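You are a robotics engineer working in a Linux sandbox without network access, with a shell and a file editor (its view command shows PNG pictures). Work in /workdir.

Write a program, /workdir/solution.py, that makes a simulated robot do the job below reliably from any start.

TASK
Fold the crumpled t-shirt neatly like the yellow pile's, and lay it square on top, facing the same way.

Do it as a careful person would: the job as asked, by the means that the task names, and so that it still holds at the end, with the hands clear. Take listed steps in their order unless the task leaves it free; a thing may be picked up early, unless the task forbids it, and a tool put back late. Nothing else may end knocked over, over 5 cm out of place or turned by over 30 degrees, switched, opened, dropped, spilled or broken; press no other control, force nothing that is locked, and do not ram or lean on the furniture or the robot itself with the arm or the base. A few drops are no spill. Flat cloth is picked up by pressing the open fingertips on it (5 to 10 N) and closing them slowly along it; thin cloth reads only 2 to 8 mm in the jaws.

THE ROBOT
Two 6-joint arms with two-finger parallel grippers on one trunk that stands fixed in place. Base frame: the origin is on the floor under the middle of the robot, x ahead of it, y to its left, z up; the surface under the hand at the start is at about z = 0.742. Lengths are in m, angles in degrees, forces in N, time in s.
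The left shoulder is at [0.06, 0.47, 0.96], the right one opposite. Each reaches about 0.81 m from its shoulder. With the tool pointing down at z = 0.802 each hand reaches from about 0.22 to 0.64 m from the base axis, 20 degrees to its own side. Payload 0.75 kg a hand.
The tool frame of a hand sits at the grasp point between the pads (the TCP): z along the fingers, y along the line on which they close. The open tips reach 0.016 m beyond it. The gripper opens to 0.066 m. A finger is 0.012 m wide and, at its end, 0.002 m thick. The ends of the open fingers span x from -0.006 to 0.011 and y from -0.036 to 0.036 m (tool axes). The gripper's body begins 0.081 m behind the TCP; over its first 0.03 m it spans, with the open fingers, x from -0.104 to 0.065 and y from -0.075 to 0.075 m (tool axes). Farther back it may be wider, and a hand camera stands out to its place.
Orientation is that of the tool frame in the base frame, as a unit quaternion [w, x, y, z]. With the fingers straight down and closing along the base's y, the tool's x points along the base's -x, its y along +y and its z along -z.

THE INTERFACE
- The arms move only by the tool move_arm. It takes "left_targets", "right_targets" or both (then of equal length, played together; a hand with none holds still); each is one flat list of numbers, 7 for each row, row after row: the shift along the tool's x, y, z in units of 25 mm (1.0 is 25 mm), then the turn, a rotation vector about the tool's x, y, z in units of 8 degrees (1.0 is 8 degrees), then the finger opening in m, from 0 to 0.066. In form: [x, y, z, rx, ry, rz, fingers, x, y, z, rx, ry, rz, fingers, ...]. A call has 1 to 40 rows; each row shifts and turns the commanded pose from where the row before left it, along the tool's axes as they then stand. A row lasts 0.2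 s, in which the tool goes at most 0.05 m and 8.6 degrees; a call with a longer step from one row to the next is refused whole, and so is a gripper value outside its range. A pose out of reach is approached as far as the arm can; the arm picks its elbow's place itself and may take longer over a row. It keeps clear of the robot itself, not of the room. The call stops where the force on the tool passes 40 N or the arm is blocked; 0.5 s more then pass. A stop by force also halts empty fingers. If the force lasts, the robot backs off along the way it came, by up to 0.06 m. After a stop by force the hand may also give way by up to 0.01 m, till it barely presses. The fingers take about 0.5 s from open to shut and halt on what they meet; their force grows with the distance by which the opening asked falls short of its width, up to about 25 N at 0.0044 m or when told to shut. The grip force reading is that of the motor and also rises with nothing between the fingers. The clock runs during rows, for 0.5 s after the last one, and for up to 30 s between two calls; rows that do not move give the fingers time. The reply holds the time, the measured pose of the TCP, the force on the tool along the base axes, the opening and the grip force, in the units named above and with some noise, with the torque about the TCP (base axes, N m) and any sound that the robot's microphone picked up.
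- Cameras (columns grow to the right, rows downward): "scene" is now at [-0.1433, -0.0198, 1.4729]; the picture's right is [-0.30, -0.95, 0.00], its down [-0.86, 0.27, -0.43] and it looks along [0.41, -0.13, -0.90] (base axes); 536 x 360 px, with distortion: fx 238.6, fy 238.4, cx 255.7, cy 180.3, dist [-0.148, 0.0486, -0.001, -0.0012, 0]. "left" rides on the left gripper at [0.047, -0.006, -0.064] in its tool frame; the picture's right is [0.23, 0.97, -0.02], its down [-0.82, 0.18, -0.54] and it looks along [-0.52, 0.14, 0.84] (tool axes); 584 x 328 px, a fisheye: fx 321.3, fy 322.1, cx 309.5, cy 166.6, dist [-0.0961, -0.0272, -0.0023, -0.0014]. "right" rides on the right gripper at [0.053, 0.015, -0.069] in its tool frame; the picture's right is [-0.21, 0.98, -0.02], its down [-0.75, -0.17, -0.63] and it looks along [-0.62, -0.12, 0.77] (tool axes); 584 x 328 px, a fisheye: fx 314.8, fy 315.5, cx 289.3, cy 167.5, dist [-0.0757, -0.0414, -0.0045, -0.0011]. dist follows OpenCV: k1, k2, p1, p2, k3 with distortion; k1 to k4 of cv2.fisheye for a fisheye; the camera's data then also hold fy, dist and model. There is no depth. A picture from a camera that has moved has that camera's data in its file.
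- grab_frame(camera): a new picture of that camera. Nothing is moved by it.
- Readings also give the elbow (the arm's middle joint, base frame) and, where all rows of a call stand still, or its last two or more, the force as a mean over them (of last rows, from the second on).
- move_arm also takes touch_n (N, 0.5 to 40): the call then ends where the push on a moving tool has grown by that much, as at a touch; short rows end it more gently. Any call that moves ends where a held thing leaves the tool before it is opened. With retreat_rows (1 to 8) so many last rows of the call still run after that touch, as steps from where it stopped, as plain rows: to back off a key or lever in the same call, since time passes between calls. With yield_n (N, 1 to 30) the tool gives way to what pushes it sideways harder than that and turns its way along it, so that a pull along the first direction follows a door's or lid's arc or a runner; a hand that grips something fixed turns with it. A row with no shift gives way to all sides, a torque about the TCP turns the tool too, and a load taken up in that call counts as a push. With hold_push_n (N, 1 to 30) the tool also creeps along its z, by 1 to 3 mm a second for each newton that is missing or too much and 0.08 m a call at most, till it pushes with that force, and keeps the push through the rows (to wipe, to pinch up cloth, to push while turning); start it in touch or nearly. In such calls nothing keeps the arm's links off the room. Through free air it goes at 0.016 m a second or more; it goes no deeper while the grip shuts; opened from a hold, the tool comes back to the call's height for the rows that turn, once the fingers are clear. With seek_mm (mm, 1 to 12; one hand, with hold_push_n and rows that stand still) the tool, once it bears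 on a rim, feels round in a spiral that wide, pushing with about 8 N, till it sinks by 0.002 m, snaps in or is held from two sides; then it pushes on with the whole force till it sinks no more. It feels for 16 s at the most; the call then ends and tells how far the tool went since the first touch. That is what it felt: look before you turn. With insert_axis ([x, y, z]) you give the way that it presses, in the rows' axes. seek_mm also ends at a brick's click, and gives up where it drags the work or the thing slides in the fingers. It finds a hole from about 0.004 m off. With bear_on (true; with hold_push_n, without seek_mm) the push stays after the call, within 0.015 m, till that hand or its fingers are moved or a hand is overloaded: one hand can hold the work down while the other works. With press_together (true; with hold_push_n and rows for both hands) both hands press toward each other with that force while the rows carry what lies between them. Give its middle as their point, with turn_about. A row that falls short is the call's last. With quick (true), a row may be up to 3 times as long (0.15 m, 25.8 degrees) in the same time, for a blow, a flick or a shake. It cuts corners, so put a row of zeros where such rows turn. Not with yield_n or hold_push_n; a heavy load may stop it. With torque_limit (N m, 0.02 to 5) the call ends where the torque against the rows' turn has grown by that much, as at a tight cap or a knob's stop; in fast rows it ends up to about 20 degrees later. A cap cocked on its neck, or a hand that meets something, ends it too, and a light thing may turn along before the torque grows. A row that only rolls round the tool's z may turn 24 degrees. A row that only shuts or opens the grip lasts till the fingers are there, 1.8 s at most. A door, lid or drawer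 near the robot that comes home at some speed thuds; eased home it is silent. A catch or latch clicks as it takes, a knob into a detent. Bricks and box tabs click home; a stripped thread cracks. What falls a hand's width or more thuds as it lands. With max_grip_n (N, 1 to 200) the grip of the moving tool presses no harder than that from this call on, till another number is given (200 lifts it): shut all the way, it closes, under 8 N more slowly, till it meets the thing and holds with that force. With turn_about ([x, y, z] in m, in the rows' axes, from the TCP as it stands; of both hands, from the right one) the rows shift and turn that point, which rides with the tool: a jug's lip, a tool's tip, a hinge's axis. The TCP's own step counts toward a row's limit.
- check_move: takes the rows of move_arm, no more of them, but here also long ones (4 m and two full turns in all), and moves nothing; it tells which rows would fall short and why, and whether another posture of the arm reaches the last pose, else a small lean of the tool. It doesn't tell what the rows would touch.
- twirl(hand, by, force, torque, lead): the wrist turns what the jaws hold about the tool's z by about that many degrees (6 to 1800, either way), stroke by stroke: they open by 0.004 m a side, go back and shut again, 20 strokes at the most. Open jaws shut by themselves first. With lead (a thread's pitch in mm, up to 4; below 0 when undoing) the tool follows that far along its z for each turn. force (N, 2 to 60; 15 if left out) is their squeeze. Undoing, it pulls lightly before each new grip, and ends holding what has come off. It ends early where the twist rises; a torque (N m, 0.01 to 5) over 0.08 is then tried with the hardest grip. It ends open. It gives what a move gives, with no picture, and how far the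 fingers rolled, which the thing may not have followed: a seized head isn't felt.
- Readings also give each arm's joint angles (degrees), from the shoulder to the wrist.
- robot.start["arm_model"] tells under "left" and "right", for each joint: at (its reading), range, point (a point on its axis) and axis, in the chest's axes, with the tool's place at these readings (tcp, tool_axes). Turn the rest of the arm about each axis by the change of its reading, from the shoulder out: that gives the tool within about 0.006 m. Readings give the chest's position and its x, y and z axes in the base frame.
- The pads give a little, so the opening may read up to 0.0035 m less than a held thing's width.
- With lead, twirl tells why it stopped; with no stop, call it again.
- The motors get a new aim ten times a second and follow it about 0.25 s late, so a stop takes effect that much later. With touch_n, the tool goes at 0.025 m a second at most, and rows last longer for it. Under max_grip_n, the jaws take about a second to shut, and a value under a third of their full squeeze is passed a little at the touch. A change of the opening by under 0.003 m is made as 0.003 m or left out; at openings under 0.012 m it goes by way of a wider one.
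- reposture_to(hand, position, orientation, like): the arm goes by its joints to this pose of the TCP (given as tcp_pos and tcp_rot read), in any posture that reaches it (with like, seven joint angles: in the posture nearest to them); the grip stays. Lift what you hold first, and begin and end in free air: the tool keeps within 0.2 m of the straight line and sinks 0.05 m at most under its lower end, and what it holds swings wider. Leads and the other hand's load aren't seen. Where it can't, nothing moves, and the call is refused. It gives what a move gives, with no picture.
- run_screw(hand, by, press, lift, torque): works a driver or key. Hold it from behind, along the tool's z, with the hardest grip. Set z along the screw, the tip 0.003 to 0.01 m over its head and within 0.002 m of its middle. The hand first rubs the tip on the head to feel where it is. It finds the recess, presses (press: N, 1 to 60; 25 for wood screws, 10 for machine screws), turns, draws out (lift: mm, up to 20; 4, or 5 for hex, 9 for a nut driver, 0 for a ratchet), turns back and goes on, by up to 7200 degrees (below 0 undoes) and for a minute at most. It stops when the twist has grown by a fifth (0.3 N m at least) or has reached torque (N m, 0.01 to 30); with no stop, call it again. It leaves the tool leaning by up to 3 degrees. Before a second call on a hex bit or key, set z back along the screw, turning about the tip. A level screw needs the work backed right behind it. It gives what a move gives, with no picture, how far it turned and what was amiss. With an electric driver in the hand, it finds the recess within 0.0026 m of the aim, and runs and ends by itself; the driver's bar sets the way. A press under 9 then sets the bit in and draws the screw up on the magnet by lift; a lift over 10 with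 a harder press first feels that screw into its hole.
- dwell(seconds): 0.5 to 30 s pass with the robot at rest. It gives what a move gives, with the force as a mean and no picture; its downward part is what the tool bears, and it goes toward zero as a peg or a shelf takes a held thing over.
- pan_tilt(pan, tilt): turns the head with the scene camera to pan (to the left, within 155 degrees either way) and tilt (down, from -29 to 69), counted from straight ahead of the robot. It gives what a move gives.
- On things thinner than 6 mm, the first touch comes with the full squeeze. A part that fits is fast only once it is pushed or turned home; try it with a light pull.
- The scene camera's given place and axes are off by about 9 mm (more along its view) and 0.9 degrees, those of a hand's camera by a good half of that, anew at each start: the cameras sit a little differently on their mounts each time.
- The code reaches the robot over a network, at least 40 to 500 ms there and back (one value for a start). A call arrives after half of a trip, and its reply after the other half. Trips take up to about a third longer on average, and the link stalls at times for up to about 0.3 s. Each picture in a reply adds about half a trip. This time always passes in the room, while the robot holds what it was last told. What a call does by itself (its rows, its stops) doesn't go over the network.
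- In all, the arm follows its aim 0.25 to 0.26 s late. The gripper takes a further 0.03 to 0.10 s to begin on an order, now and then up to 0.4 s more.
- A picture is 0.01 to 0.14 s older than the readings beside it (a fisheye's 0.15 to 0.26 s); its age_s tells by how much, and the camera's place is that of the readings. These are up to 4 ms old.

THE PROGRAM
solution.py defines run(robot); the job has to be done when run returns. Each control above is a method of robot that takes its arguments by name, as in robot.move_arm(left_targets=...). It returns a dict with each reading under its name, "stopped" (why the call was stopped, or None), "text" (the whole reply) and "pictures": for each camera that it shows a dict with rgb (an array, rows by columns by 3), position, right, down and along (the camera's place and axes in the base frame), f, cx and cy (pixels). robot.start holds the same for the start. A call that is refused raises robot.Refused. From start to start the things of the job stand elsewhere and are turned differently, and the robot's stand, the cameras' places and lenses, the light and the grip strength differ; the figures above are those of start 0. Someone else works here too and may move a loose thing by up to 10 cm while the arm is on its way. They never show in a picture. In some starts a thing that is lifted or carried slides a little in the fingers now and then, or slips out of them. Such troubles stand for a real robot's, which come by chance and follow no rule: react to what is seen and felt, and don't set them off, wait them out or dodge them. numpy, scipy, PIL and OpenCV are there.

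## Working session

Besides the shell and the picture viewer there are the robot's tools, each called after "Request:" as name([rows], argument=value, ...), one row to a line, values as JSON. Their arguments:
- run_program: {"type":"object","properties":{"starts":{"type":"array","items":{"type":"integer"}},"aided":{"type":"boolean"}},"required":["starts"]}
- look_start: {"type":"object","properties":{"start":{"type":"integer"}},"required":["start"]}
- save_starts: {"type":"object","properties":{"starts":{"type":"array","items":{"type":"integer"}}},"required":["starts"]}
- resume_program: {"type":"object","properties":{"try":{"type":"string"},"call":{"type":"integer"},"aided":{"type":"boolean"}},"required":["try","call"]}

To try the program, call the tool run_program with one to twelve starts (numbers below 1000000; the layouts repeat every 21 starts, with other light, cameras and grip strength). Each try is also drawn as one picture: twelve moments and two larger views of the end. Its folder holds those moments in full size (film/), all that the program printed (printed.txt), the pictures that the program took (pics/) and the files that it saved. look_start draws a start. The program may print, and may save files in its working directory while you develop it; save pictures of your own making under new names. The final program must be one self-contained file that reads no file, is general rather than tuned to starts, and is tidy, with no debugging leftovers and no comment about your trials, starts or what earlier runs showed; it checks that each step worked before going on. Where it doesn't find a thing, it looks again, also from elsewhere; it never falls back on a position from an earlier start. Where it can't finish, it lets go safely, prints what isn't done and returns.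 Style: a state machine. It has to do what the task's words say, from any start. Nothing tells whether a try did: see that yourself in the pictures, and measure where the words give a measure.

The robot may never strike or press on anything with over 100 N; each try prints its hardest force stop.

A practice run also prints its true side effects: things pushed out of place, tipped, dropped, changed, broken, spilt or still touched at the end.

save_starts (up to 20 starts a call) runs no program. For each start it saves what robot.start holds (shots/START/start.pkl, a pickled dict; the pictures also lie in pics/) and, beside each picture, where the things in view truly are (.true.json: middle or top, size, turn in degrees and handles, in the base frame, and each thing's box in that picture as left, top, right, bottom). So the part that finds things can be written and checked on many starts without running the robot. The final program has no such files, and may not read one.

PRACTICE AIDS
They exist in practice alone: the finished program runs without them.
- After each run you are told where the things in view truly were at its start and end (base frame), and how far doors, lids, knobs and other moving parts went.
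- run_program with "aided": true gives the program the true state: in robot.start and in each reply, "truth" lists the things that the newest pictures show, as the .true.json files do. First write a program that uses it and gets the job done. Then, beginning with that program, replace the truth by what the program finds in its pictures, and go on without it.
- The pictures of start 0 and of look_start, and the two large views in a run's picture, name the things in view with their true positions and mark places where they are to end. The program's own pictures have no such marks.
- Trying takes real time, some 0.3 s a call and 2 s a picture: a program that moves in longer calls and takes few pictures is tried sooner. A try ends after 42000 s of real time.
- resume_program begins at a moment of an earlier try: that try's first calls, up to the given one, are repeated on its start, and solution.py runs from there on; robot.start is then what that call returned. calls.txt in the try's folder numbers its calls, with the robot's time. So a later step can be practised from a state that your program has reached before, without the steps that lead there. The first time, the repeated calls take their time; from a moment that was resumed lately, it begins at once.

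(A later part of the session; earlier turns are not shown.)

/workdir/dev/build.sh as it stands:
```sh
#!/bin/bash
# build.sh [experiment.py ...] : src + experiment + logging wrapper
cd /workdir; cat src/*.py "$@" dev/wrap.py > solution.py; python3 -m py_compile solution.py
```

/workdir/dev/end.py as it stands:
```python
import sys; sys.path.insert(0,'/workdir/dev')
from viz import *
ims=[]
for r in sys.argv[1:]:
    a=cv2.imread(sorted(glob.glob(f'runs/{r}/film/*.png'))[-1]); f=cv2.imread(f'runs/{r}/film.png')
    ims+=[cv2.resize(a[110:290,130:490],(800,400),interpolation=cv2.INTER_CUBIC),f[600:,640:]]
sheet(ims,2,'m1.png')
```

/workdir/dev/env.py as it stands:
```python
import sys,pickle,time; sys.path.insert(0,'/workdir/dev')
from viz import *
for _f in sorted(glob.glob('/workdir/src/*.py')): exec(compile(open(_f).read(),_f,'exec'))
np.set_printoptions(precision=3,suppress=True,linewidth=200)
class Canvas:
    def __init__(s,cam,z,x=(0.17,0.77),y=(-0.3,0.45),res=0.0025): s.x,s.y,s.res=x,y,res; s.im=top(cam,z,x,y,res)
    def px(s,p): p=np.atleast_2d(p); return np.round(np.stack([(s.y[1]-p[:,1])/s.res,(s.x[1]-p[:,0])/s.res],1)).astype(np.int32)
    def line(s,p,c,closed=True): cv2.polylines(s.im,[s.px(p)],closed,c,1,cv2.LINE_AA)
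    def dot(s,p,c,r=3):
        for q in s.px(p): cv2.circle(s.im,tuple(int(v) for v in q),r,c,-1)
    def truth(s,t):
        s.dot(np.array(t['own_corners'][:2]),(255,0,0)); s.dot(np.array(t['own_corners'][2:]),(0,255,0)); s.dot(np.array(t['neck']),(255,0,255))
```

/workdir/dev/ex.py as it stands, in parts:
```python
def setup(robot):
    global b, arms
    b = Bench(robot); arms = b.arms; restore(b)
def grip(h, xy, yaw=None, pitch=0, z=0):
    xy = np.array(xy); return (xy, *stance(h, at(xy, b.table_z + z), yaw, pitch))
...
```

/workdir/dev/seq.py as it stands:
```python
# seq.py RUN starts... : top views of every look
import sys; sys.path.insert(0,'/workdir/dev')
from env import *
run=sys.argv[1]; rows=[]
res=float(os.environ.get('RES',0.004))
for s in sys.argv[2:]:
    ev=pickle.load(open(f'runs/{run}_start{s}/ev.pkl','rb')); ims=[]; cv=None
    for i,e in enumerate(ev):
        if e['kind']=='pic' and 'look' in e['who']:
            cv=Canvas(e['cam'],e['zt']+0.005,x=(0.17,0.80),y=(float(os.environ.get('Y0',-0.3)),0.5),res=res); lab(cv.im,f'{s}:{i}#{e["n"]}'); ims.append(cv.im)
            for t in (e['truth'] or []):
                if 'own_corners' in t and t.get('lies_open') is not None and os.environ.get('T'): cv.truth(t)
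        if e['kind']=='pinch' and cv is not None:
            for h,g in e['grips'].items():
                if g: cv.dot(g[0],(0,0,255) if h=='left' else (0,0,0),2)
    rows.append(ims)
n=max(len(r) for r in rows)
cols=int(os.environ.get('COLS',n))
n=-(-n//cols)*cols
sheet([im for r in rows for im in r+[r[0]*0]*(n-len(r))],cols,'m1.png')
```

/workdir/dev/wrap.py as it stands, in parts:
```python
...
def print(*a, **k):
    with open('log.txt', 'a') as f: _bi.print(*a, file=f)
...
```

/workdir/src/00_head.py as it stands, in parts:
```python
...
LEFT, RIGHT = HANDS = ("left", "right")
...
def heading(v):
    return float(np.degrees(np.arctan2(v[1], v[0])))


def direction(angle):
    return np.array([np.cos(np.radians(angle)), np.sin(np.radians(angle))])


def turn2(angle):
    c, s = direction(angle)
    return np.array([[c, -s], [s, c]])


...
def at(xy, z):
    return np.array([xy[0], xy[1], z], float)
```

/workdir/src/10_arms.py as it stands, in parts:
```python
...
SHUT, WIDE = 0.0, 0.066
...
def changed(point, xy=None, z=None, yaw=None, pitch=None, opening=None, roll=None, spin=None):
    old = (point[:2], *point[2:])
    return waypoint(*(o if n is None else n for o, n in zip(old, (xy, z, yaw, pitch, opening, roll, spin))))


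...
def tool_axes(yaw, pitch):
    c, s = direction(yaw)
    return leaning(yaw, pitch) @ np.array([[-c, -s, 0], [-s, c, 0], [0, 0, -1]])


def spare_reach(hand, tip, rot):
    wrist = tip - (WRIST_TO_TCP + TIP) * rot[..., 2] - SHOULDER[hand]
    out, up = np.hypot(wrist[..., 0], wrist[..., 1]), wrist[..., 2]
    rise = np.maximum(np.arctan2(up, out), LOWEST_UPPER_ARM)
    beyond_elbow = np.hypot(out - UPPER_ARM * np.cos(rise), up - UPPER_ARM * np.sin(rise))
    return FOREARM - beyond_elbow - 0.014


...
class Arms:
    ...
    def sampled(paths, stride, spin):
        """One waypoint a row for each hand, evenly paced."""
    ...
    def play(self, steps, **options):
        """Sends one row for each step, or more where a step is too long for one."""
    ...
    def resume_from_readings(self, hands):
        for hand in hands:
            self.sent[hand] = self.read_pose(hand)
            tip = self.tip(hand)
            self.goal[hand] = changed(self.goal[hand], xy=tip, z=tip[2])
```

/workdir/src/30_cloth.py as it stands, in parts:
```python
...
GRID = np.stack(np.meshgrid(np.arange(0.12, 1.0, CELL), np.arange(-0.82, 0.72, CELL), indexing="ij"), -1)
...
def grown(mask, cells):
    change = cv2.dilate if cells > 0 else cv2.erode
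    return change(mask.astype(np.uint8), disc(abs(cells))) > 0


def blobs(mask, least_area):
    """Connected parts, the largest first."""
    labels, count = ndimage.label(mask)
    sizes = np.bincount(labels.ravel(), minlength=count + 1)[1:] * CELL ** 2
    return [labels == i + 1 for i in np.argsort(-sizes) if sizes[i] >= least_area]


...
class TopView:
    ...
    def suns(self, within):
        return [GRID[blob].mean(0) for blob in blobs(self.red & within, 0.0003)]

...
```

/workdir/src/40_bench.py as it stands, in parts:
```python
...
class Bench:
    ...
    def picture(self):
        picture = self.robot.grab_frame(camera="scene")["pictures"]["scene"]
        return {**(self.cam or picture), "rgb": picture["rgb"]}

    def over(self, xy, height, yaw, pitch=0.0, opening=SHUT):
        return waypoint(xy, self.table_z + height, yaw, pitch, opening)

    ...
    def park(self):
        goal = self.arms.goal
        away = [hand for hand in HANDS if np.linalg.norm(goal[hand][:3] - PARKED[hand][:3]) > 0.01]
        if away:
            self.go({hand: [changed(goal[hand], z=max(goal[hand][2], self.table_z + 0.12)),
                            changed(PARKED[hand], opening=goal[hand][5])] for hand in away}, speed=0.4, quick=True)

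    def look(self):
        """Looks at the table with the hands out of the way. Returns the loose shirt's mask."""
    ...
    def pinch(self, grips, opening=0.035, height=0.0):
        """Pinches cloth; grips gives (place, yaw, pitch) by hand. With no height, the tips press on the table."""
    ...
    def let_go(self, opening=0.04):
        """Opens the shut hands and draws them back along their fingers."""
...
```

```bash
cd /workdir; cut -c1-400 runs/026_start4/log.txt | head -32; X="(0.15,0.6)" Y="(-0.55,-0.05)" RES=0.001 C="(230,70,480,270)" DZ=0.05 python3 dev/all.py 026_start4
```

```text
dict_keys(['stopped', 'text', 't', 'left_tcp_pos', 'left_tcp_rot', 'left_ft_force', 'left_moment', 'left_gripper_width', 'left_grasp_force', 'left_joint angles', 'left_elbow', 'right_tcp_pos', 'right_tcp_rot', 'right_ft_force', 'right_moment', 'right_gripper_width', 'right_grasp_force', 'right_joint angles', 'right_elbow', 'chest position', 'chest axes', 'head pan, tilt', 'taken', 'truth', 'pictur
  pinch {'right': (array([0.482, 0.014]), np.float64(50.0), np.float64(24.0))} (0.066,) {}
  #103 t=218.9 w=2 rows=9 {'quick': True} 
       r goal [ 0.482  0.014  0.838 50.    24.   ] err [ -9.  -4. -14.] F [-2.8, -2.8, -0.5] w 0.0654 0.0 J [49, 49, 0, 58, 0, 51, -1]
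  #104 t=220.0 w=5 rows=2  
       r goal [ 0.482  0.014  0.763 50.    24.   ] err [-6.  1. -8.] F [-0.3, -0.5, 1.3] w 0.0654 0.0 J [49, 56, 0, 58, 1, 43, -2]
  #105 t=220.8 w=13 rows=1  
       r goal [ 0.486  0.011  0.749 50.    24.   ] err [-9.  4. -4.] F [-3.5, -2.8, 5.9] w 0.0654 0.3 J [49, 58, 0, 58, 1, 42, -3]
  #106 t=227.5 w=90 rows=6 {'hold_push_n': 6} 
       r goal [ 0.486  0.011  0.749 50.    24.   ] err [-5.  7. -5.] F [-2.6, -0.6, 7.0] w 0.0075 10.7 J [49, 58, 0, 56, 1, 42, -3]
A0 155
  #107 t=233.8 w=172 rows=28  
       r goal [  0.576  -0.449   0.778 -28.584  22.   ] err [ -6.  -7. -18.] F [2.2, 0.1, -2.0] w 0.0061 7.1 J [0, 34, 0, 103, 5, 19, 29]
  picture 1 call #108 go/_bp2
  #109 t=236.4 w=207 rows=8  
       r goal [  0.437  -0.424   0.858 -73.584  22.   ] err [ -3.  -7. -12.] F [1.8, -0.5, -1.9] w 0.0045 29.7 J [18, 9, 0, 124, -37, 40, 122]
  picture 2 call #110 go/_bp2
  #111 t=238.7 w=242 rows=7  
       r goal [   0.358   -0.307    0.858 -118.584   22.   ] err [-2. -7. -7.] F [-0.2, -2.0, 0.2] w 0.0045 30.2 J [40, 17, 0, 111, -22, 70, 173]
  picture 3 call #112 go/_bp2
  #113 t=240.2 w=268 rows=4  ['right hand out of reach, approached as far as the arm can: row 3 (row 3: joint 6 at its end (1 is at the shoulder); short by 0.02 m and 1.0 degrees)']
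       r goal [   0.296   -0.274    0.878 -118.584   22.   ] err [ 36. -23. -19.] F [2.7, 0.8, -1.0] w 0.0045 29.7 J [45, 16, 0, 111, -20, 73, 174]
Traceback (most recent call last):
  File "solution.py", line 806, in run
    try: _run(_Proxy(robot))
         ~~~~^^^^^^^^^^^^^^^
  File "solution.py", line 754, in run
    round_pile(g, f2, 0.27, 0.12, 0.12)
    ~~~~~~~~~~^^^^^^^^^^^^^^^^^^^^^^^^^
  File "solution.py", line 748, in round_pile
    go(w(P(-0.06), 0.14, F))
    ~~^^^^^^^^^^^^^^^^^^^^^^
```

View /workdir/m1.png

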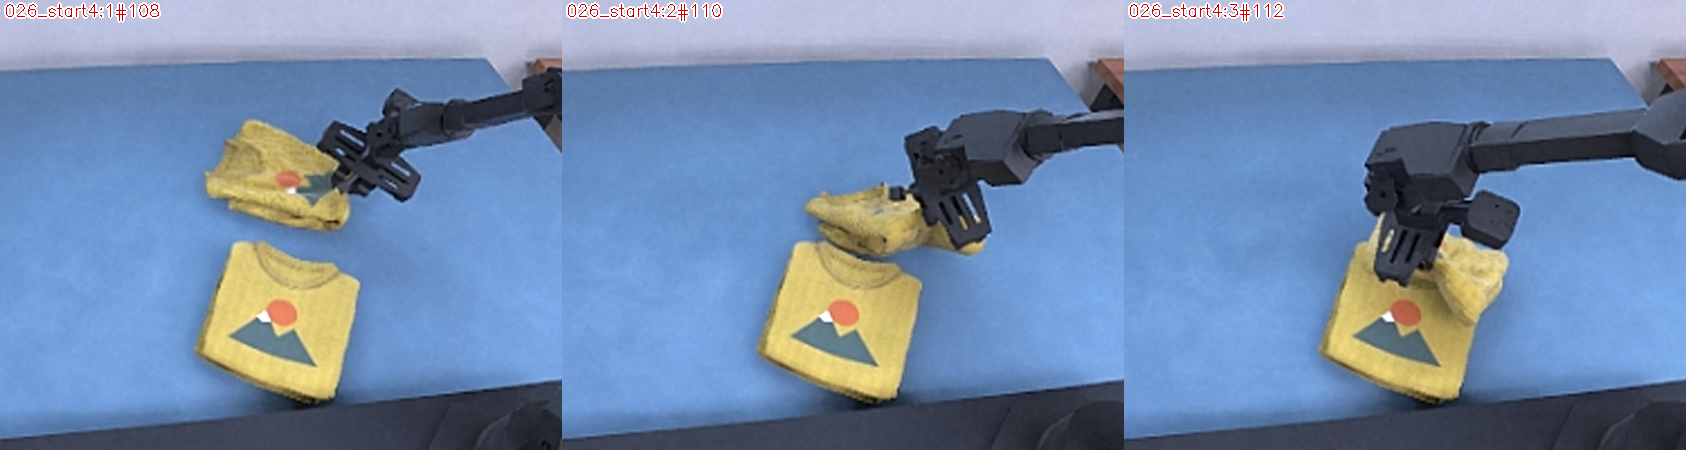

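```bash
cd /workdir && python3 dev/end.py 025_start4 026_start4
```

```text
(no output)
```

View /workdir/m1.png

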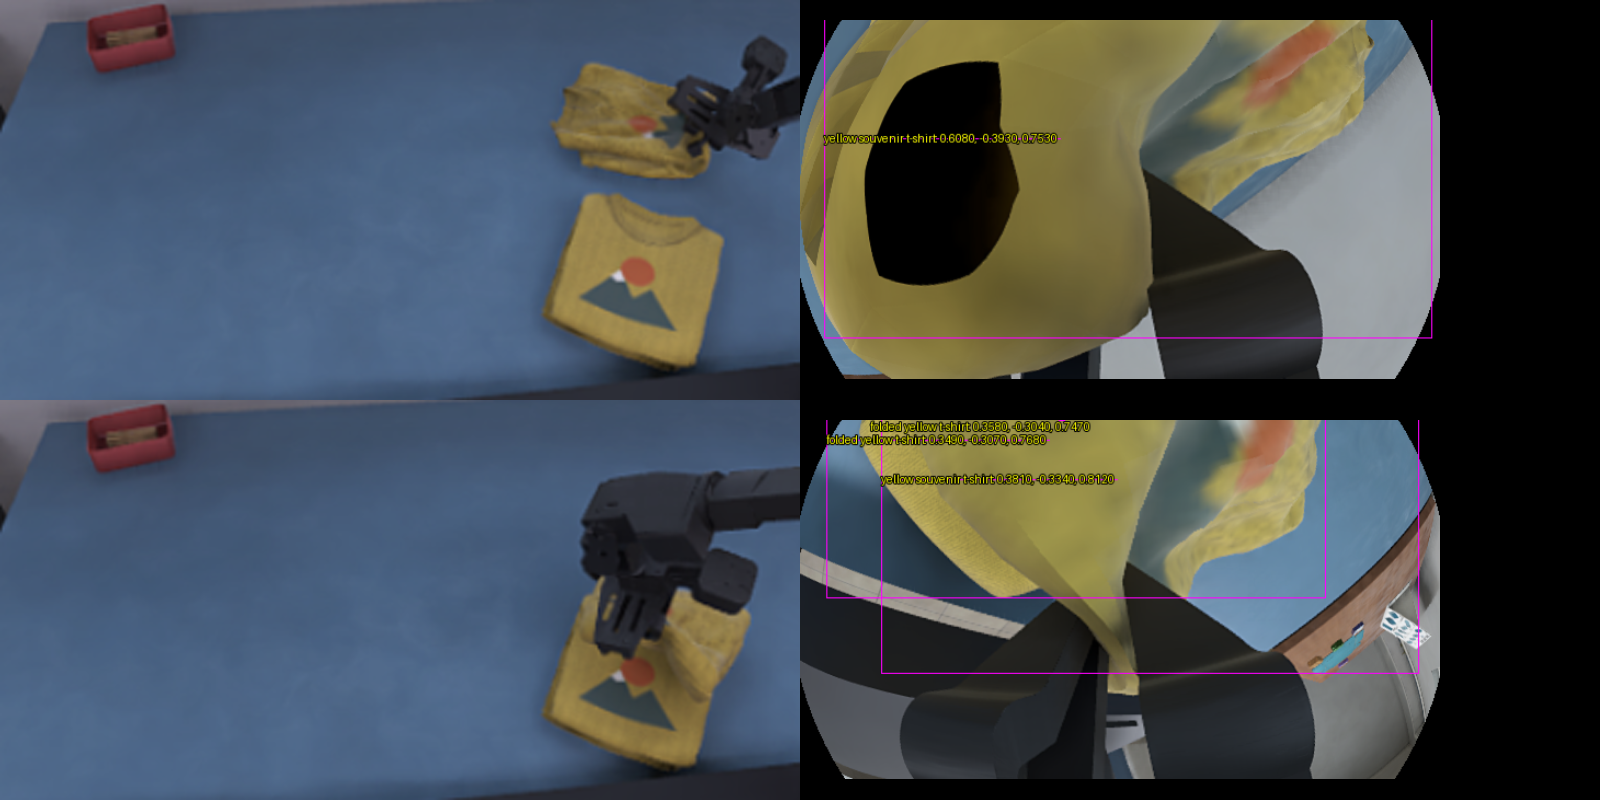

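```bash
cd /workdir
cat >> dev/ex.py <<'EOF'
def slide(h, pts, push=3):
    def w(xy, yaw, z):
        ps = np.arange(-44, 45.0); ok = ps[spare_reach(h, at(xy, b.table_z + 0.005), tool_axes(yaw, ps)) >= 0.005]
        return b.over(xy, z, yaw, ok[np.abs(ok).argmin()], WIDE)
    b.go({h: [w(*pts[0], 0.1)]}, speed=0.4, quick=True)
    b.go({h: [w(*pts[0], 0.012)]}, speed=0.12)
    steps = [{h: arms.goal[h]}] * 2 + arms.sampled({h: np.array([w(*p, 0.012) for p in pts])}, 0.02, 7.5)
    arms.play(steps, hold_push_n=push); arms.resume_from_readings([h]); b.picture()
    b.go({h: [changed(arms.goal[h], z=b.table_z + 0.1)]})
def climb(h=0.13, pitch=0, yaw=90):
    F = b.pile.facing; P = lambda u, v=0: b.pile.centre + turn2(F) @ [u, v]
    def w(xy, h, roll): return changed(b.over(xy, h, F + yaw, pitch), roll=-roll * np.sign(yaw))
    def go(*ws): b.go({RIGHT: list(ws)}, smooth=True, speed=0.12); b.picture()
    g = arms.goal[RIGHT][:2]
    go(w(g, 0.04, 10), w(g + 0.01 * direction(F), h, 30), w(P(0.08), h + 0.01, 30))
    go(w(P(-0.05), h + 0.01, 20))
    go(w(P(-0.08), 0.10, 15), w(P(-0.095), 0.065, 15))
EOF
cat > dev/e6.py <<'EOF'
def run(robot):
    setup(robot)
    slide(RIGHT, [((0.42, 0.075), 57), ((0.45, 0.0), 45), ((0.48, -0.07), 20), ((0.48, -0.07), -55)])
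    mask = b.look(); c = GRID[mask].mean(0) - (0.008, 0); su = b.view.suns(mask)[0]
    f = heading(su - GRID[blobs(b.view.dark & grown(mask, -3), 0.001)[0]].mean(0)); print('PACKET', c, f)
    F = b.pile.facing; P = lambda u, v=0: b.pile.centre + turn2(F) @ [u, v]
    slide(RIGHT, [(c, f - F), ((0.56, -0.12), 40), ((0.64, -0.22), 20), ((0.65, -0.33), 5), (P(0.27, 0.05), 0), (P(0.26), 0)])
    b.park(); b.picture()
    b.pinch({RIGHT: grip(RIGHT, P(0.16), F + 90, 0)}, 0.066)
    climb()
    b.let_go(0.035)
    b.look()
EOF
dev/build.sh dev/state.py dev/ex.py dev/e6.py
```

```text
(no output)
```

Request:
resume_program(try="025_start4", call=102, aided=true)

```text
start 4: the program ran to its end; ended at 221 s after 2 calls; force stops 0; side effects: gr tee is still touched; picture: runs/027_start4/film.png
truly, at the start (base frame, m): yellow souvenir t-shirt middle [0.408, -0.011, 0.765], its own corners (two of the hem, then the upper outer ends) [[0.357, 0.03, 0.739], [0.35, -0.061, 0.739], [0.367, -0.098, 0.738], [0.4, 0.082, 0.738]], the middle of its top edge [0.493, -0.068, 0.739], 20% lying open; folded yellow t-shirt middle [0.351, -0.306, 0.768], turned -118.0 degrees; folded yellow t-shirt middle [0.359, -0.303, 0.747], turned -121.0 degrees
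truly, at the end (base frame, m): yellow souvenir t-shirt middle [0.416, 0.071, 0.749], its own corners (two of the hem, then the upper outer ends) [[0.329, 0.097, 0.746], [0.404, 0.159, 0.741], [0.36, 0.082, 0.751], [0.413, 0.134, 0.751]], the middle of its top edge [0.325, 0.149, 0.739], 29% lying open; folded yellow t-shirt middle [0.358, -0.304, 0.747], turned -121.0 degrees; folded yellow t-shirt middle [0.349, -0.307, 0.768], turned -119.0 degrees
CRASH
```

```bash
cd /workdir; cut -c1-260 runs/027_start4/log.txt | grep -A1 "hold_push\|reach\|Setback\|PACKET"; X="(0.15,0.65)" Y="(-0.5,0.1)" RES=0.00115 C="(230,70,480,270)" DZ=0.05 python3 dev/all.py 027_start4
```

```text
Traceback (most recent call last):
  File "/workdir/dev/all.py", line 9, in <module>
    ev=pickle.load(open(f'runs/{a}/ev.pkl','rb')); cv=None
                   ~~~~^^^^^^^^^^^^^^^^^^^^^^^^^
FileNotFoundError: [Errno 2] No such file or directory: 'runs/027_start4/ev.pkl'
```

View /workdir/m1.png

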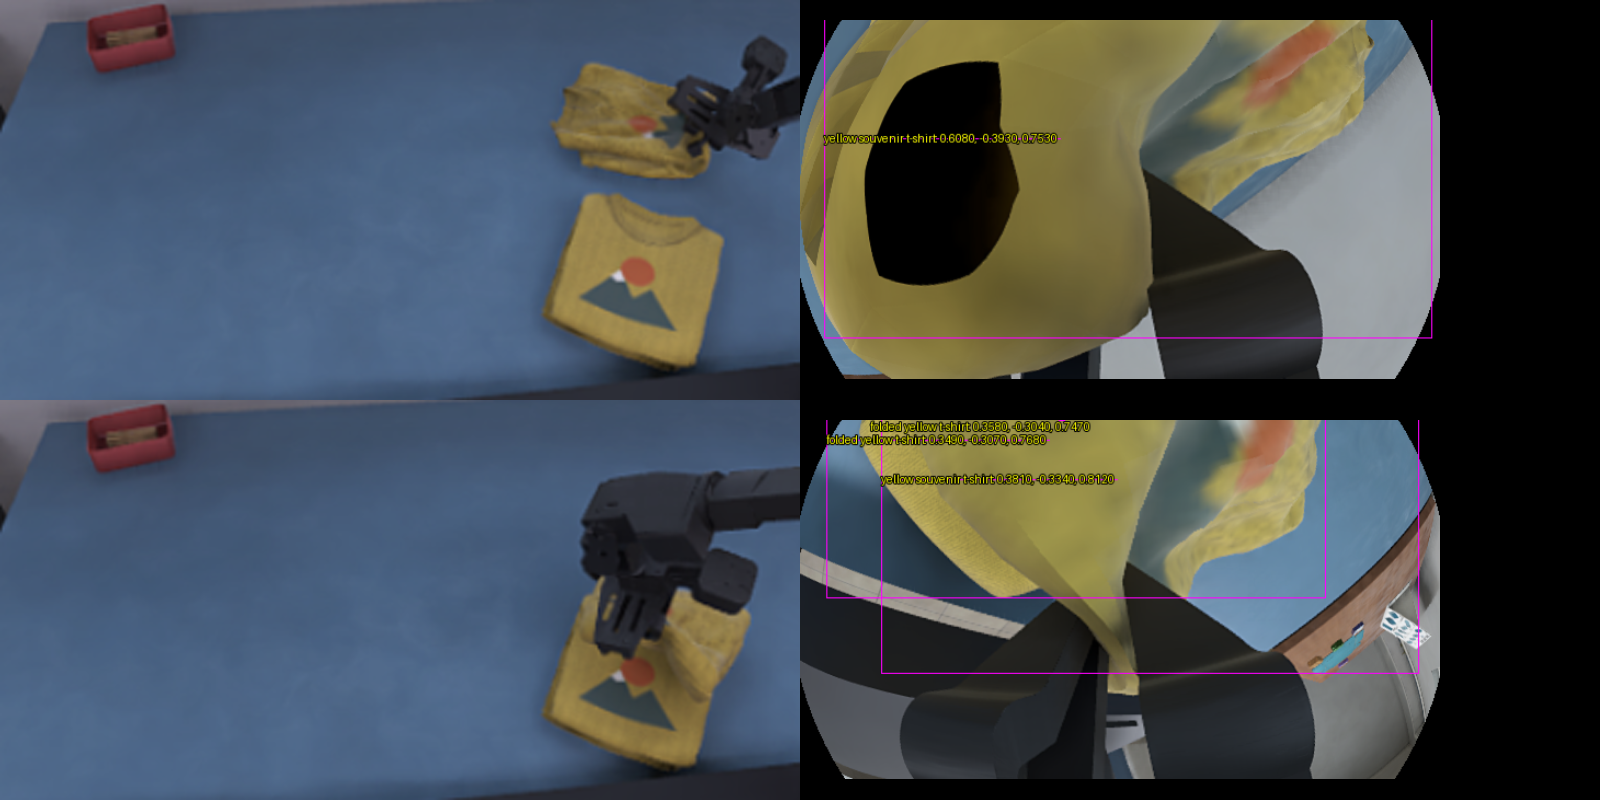

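```bash
cd /workdir && cut -c1-200 runs/027_start4/log.txt
```

```text
  #103 t=219.1 w=3 rows=10 {'quick': True} 
       r goal [ 0.42   0.075  0.838 57.    23.   ] err [ -3.  -7. -16.] F [-2.7, -3.5, -0.5] w 0.0654 0.0 J [56, 53, 0, 50, 0, 56, -1]
  #104 t=220.6 w=9 rows=4  
       r goal [ 0.42   0.075  0.75  57.    23.   ] err [ 1. -2. -2.] F [-0.2, -0.7, 4.0] w 0.0654 0.0 J [56, 61, 0, 50, 0, 46, -1]
Traceback (most recent call last):
  File "solution.py", line 828, in run
    try: _run(_Proxy(robot))
         ~~~~^^^^^^^^^^^^^^^
  File "solution.py", line 769, in run
    slide(RIGHT, [((0.42, 0.075), 57), ((0.45, 0.0), 45), ((0.48, -0.07), 20), ((0.48, -0.07), -55)])
    ~~~~~^^^^^^^^^^^^^^^^^^^^^^^^^^^^^^^^^^^^^^^^^^^^^^^^^^^^^^^^^^^^^^^^^^^^^^^^^^^^^^^^^^^^^^^^^^^^
  File "solution.py", line 756, in slide
    steps = [{h: arms.goal[h]}] * 2 + arms.sampled({h: np.array([w(*p, 0.012) for p in pts])}, 0.02, 7.5)
                                                                 ~^^^^^^^^^^^
  File "solution.py", line 753, in w
    return b.over(xy, z, yaw, ok[np.abs(ok).argmin()], WIDE)
                                 ~~~~~~~~~~~~~~~~~^^
ValueError: attempt to get argmin of an empty sequence
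```

```bash
cd /workdir && sed -i 's/((0.48, -0.07), 20), ((0.48, -0.07), -55)/((0.455, -0.08), 20), ((0.455, -0.08), -55)/' dev/e6.py && sed -i 's/>= 0.005\]/>= 0.0]/; s/ok\[np.abs(ok).argmin()\], WIDE)/ok[np.abs(ok).argmin()] if len(ok) else 0, WIDE)/' dev/ex.py && dev/build.sh dev/state.py dev/ex.py dev/e6.py
```

```text
(no output)
```

Request:
resume_program(try="025_start4", call=102, aided=true)

```text
start 4: the program ran to its end; ended at 264 s after 27 calls; force stops 0; side effects: none; picture: runs/028_start4/film.png
truly, at the start (base frame, m): yellow souvenir t-shirt middle [0.408, -0.011, 0.765], its own corners (two of the hem, then the upper outer ends) [[0.357, 0.03, 0.739], [0.35, -0.061, 0.739], [0.367, -0.098, 0.738], [0.4, 0.082, 0.738]], the middle of its top edge [0.493, -0.068, 0.739], 20% lying open; folded yellow t-shirt middle [0.351, -0.306, 0.768], turned -118.0 degrees; folded yellow t-shirt middle [0.359, -0.303, 0.747], turned -121.0 degrees
truly, at the end (base frame, m): yellow souvenir t-shirt middle [0.329, -0.282, 0.794], its own corners (two of the hem, then the upper outer ends) [[0.424, -0.293, 0.788], [0.366, -0.363, 0.789], [0.385, -0.277, 0.797], [0.347, -0.343, 0.787]], the middle of its top edge [0.434, -0.338, 0.78], 27% lying open; folded yellow t-shirt middle [0.348, -0.307, 0.768], turned -119.0 degrees; folded yellow t-shirt middle [0.358, -0.303, 0.747], turned -121.0 degrees
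CRASH
```

```bash
cd /workdir; rm m1.png; cut -c1-260 runs/028_start4/log.txt | grep -A1 "hold_push\|reach\|Setback\|PACKET\|Error"; X="(0.15,0.65)" Y="(-0.5,0.1)" RES=0.00115 C="(230,70,480,270)" DZ=0.05 python3 dev/all.py 028_start4
```

```text
  #105 t=225.3 w=108 rows=20 {'hold_push_n': 3} 
       r goal [  0.455  -0.08    0.75  -55.      0.   ] err [-7.  3. -5.] F [0.5, 1.8, 5.4] w 0.0653 0.0 J [45, 55, 0, 59, 0, 67, 99]
--
PACKET [ 0.459 -0.067] 28.042830510717106
  #110 t=232.1 w=135 rows=8 {'quick': True} 
--
  #112 t=239.5 w=252 rows=26 {'hold_push_n': 3} 
       r goal [ 0.577 -0.427  0.75   0.     0.   ] err [-4.  1. -2.] F [4.4, 2.3, 4.6] w 0.0653 0.1 J [4, 48, 0, 74, 1, 59, 4]
--
  #120 t=253.8 w=425 rows=6 {'hold_push_n': 6} 
       r goal [ 0.49  -0.371  0.738 61.395  0.   ] err [  1. -12.   3.] F [-0.3, -1.0, 7.2] w 0.0066 10.8 J [11, 36, 0, 98, 0, 45, -49]
--
    raise Setback("the loose shirt is not in view")
<run_path>.Setback: the loose shirt is not in view

028_start4 1 {'own_corners': [[0.5, 0.005, 0.745], [0.539, -0.085, 0.741], [0.477, -0.021, 0.752], [0.511, -0.087, 0.751]], 'neck': [0.552, -0.007, 0.739], 'top_z': 0.778}
028_start4 8 {'own_corners': [[0.424, -0.293, 0.788], [0.366, -0.363, 0.789], [0.385, -0.277, 0.797], [0.347, -0.343, 0.787]], 'neck': [0.434, -0.338, 0.78], 'top_z': 0.827}
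```

View /workdir/m1.png

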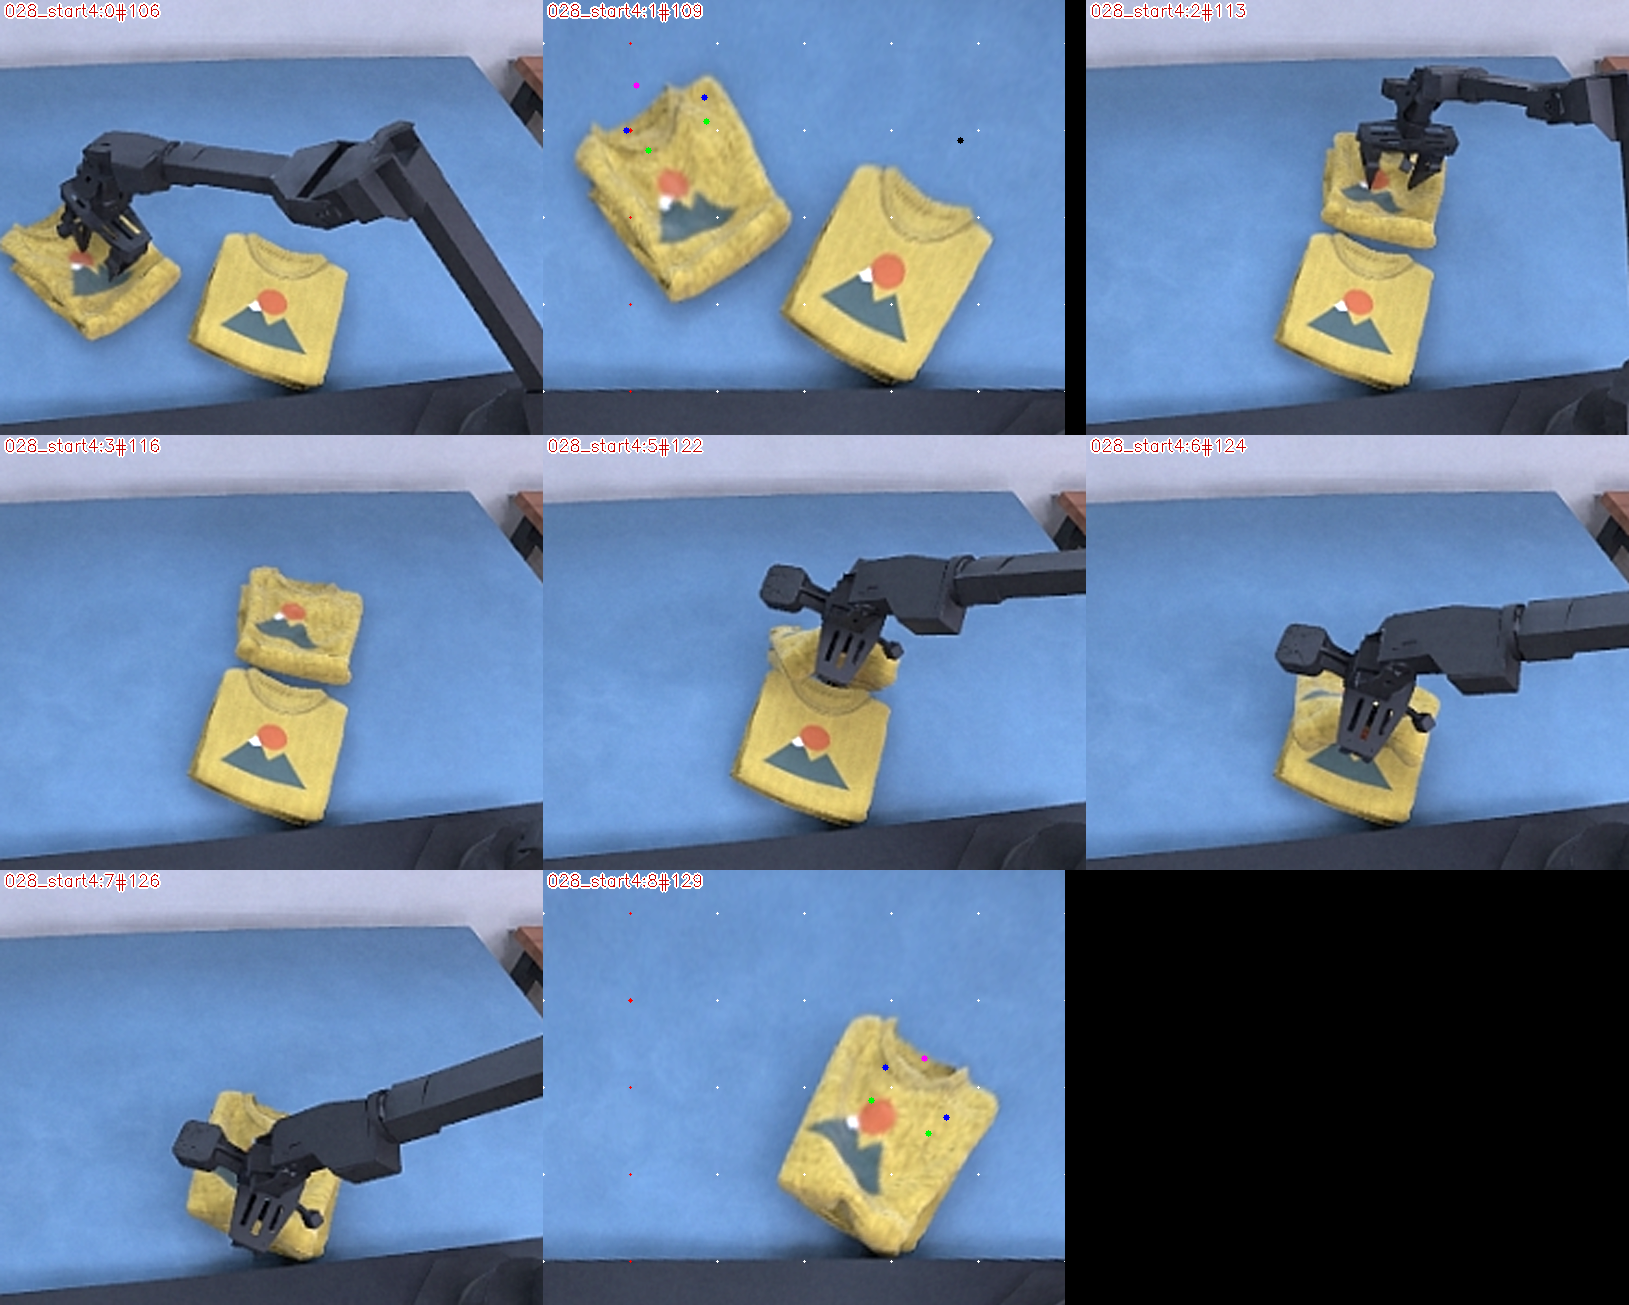

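```bash
cd /workdir
python3 - <<'EOF'
import cv2,glob
a=cv2.imread(sorted(glob.glob('/workdir/runs/028_start4/film/*.png'))[-1]); f=cv2.imread('/workdir/runs/028_start4/film.png')
print(a.shape,f.shape)
import numpy as np
cv2.imwrite('/workdir/m1.png',np.hstack([cv2.resize(a[170:290,350:480],(650,600),interpolation=cv2.INTER_CUBIC),cv2.resize(f[600:,640:],(960,600))]))
EOF
```

```text
(400, 640, 3) (1000, 1280, 3)
```

View /workdir/m1.png

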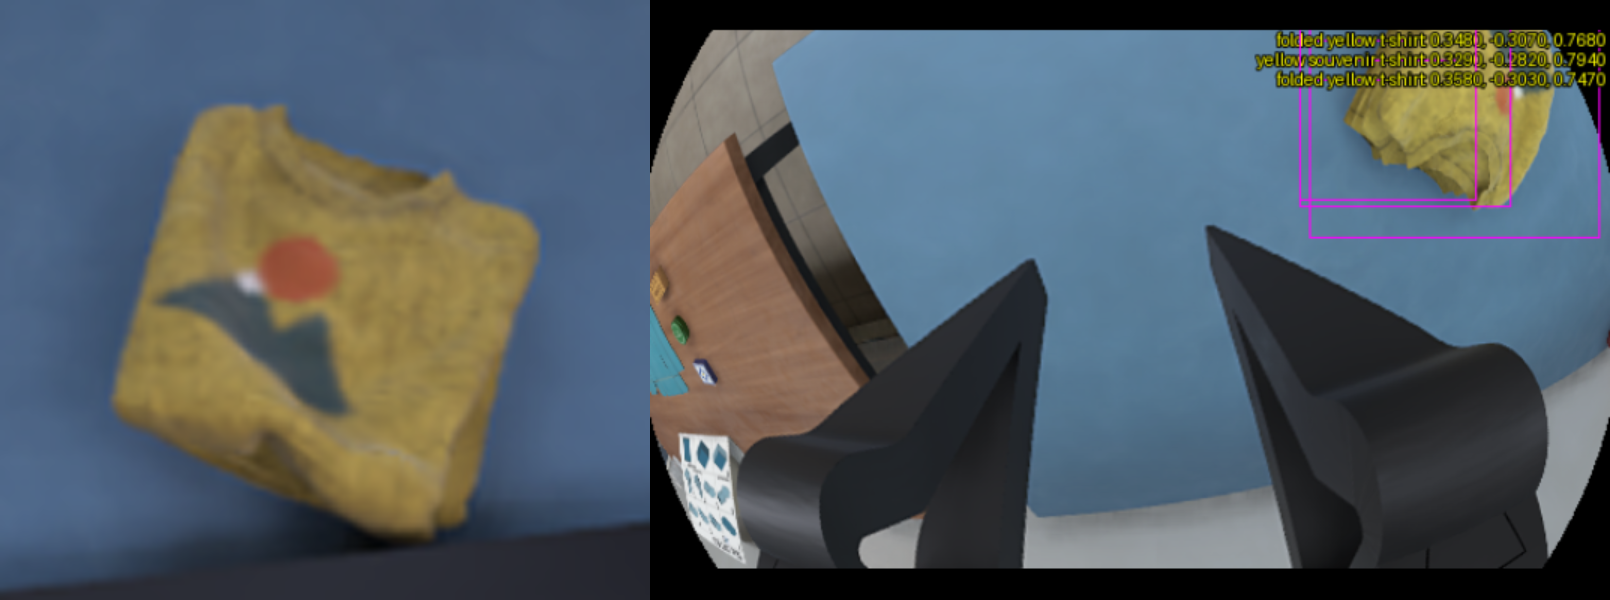

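```bash
cd /workdir && RES=0.0036 T=1 python3 dev/seq.py 007 0 1 2 3 4 5 7 8 11 12 13 19
```

```text
(no output)
```

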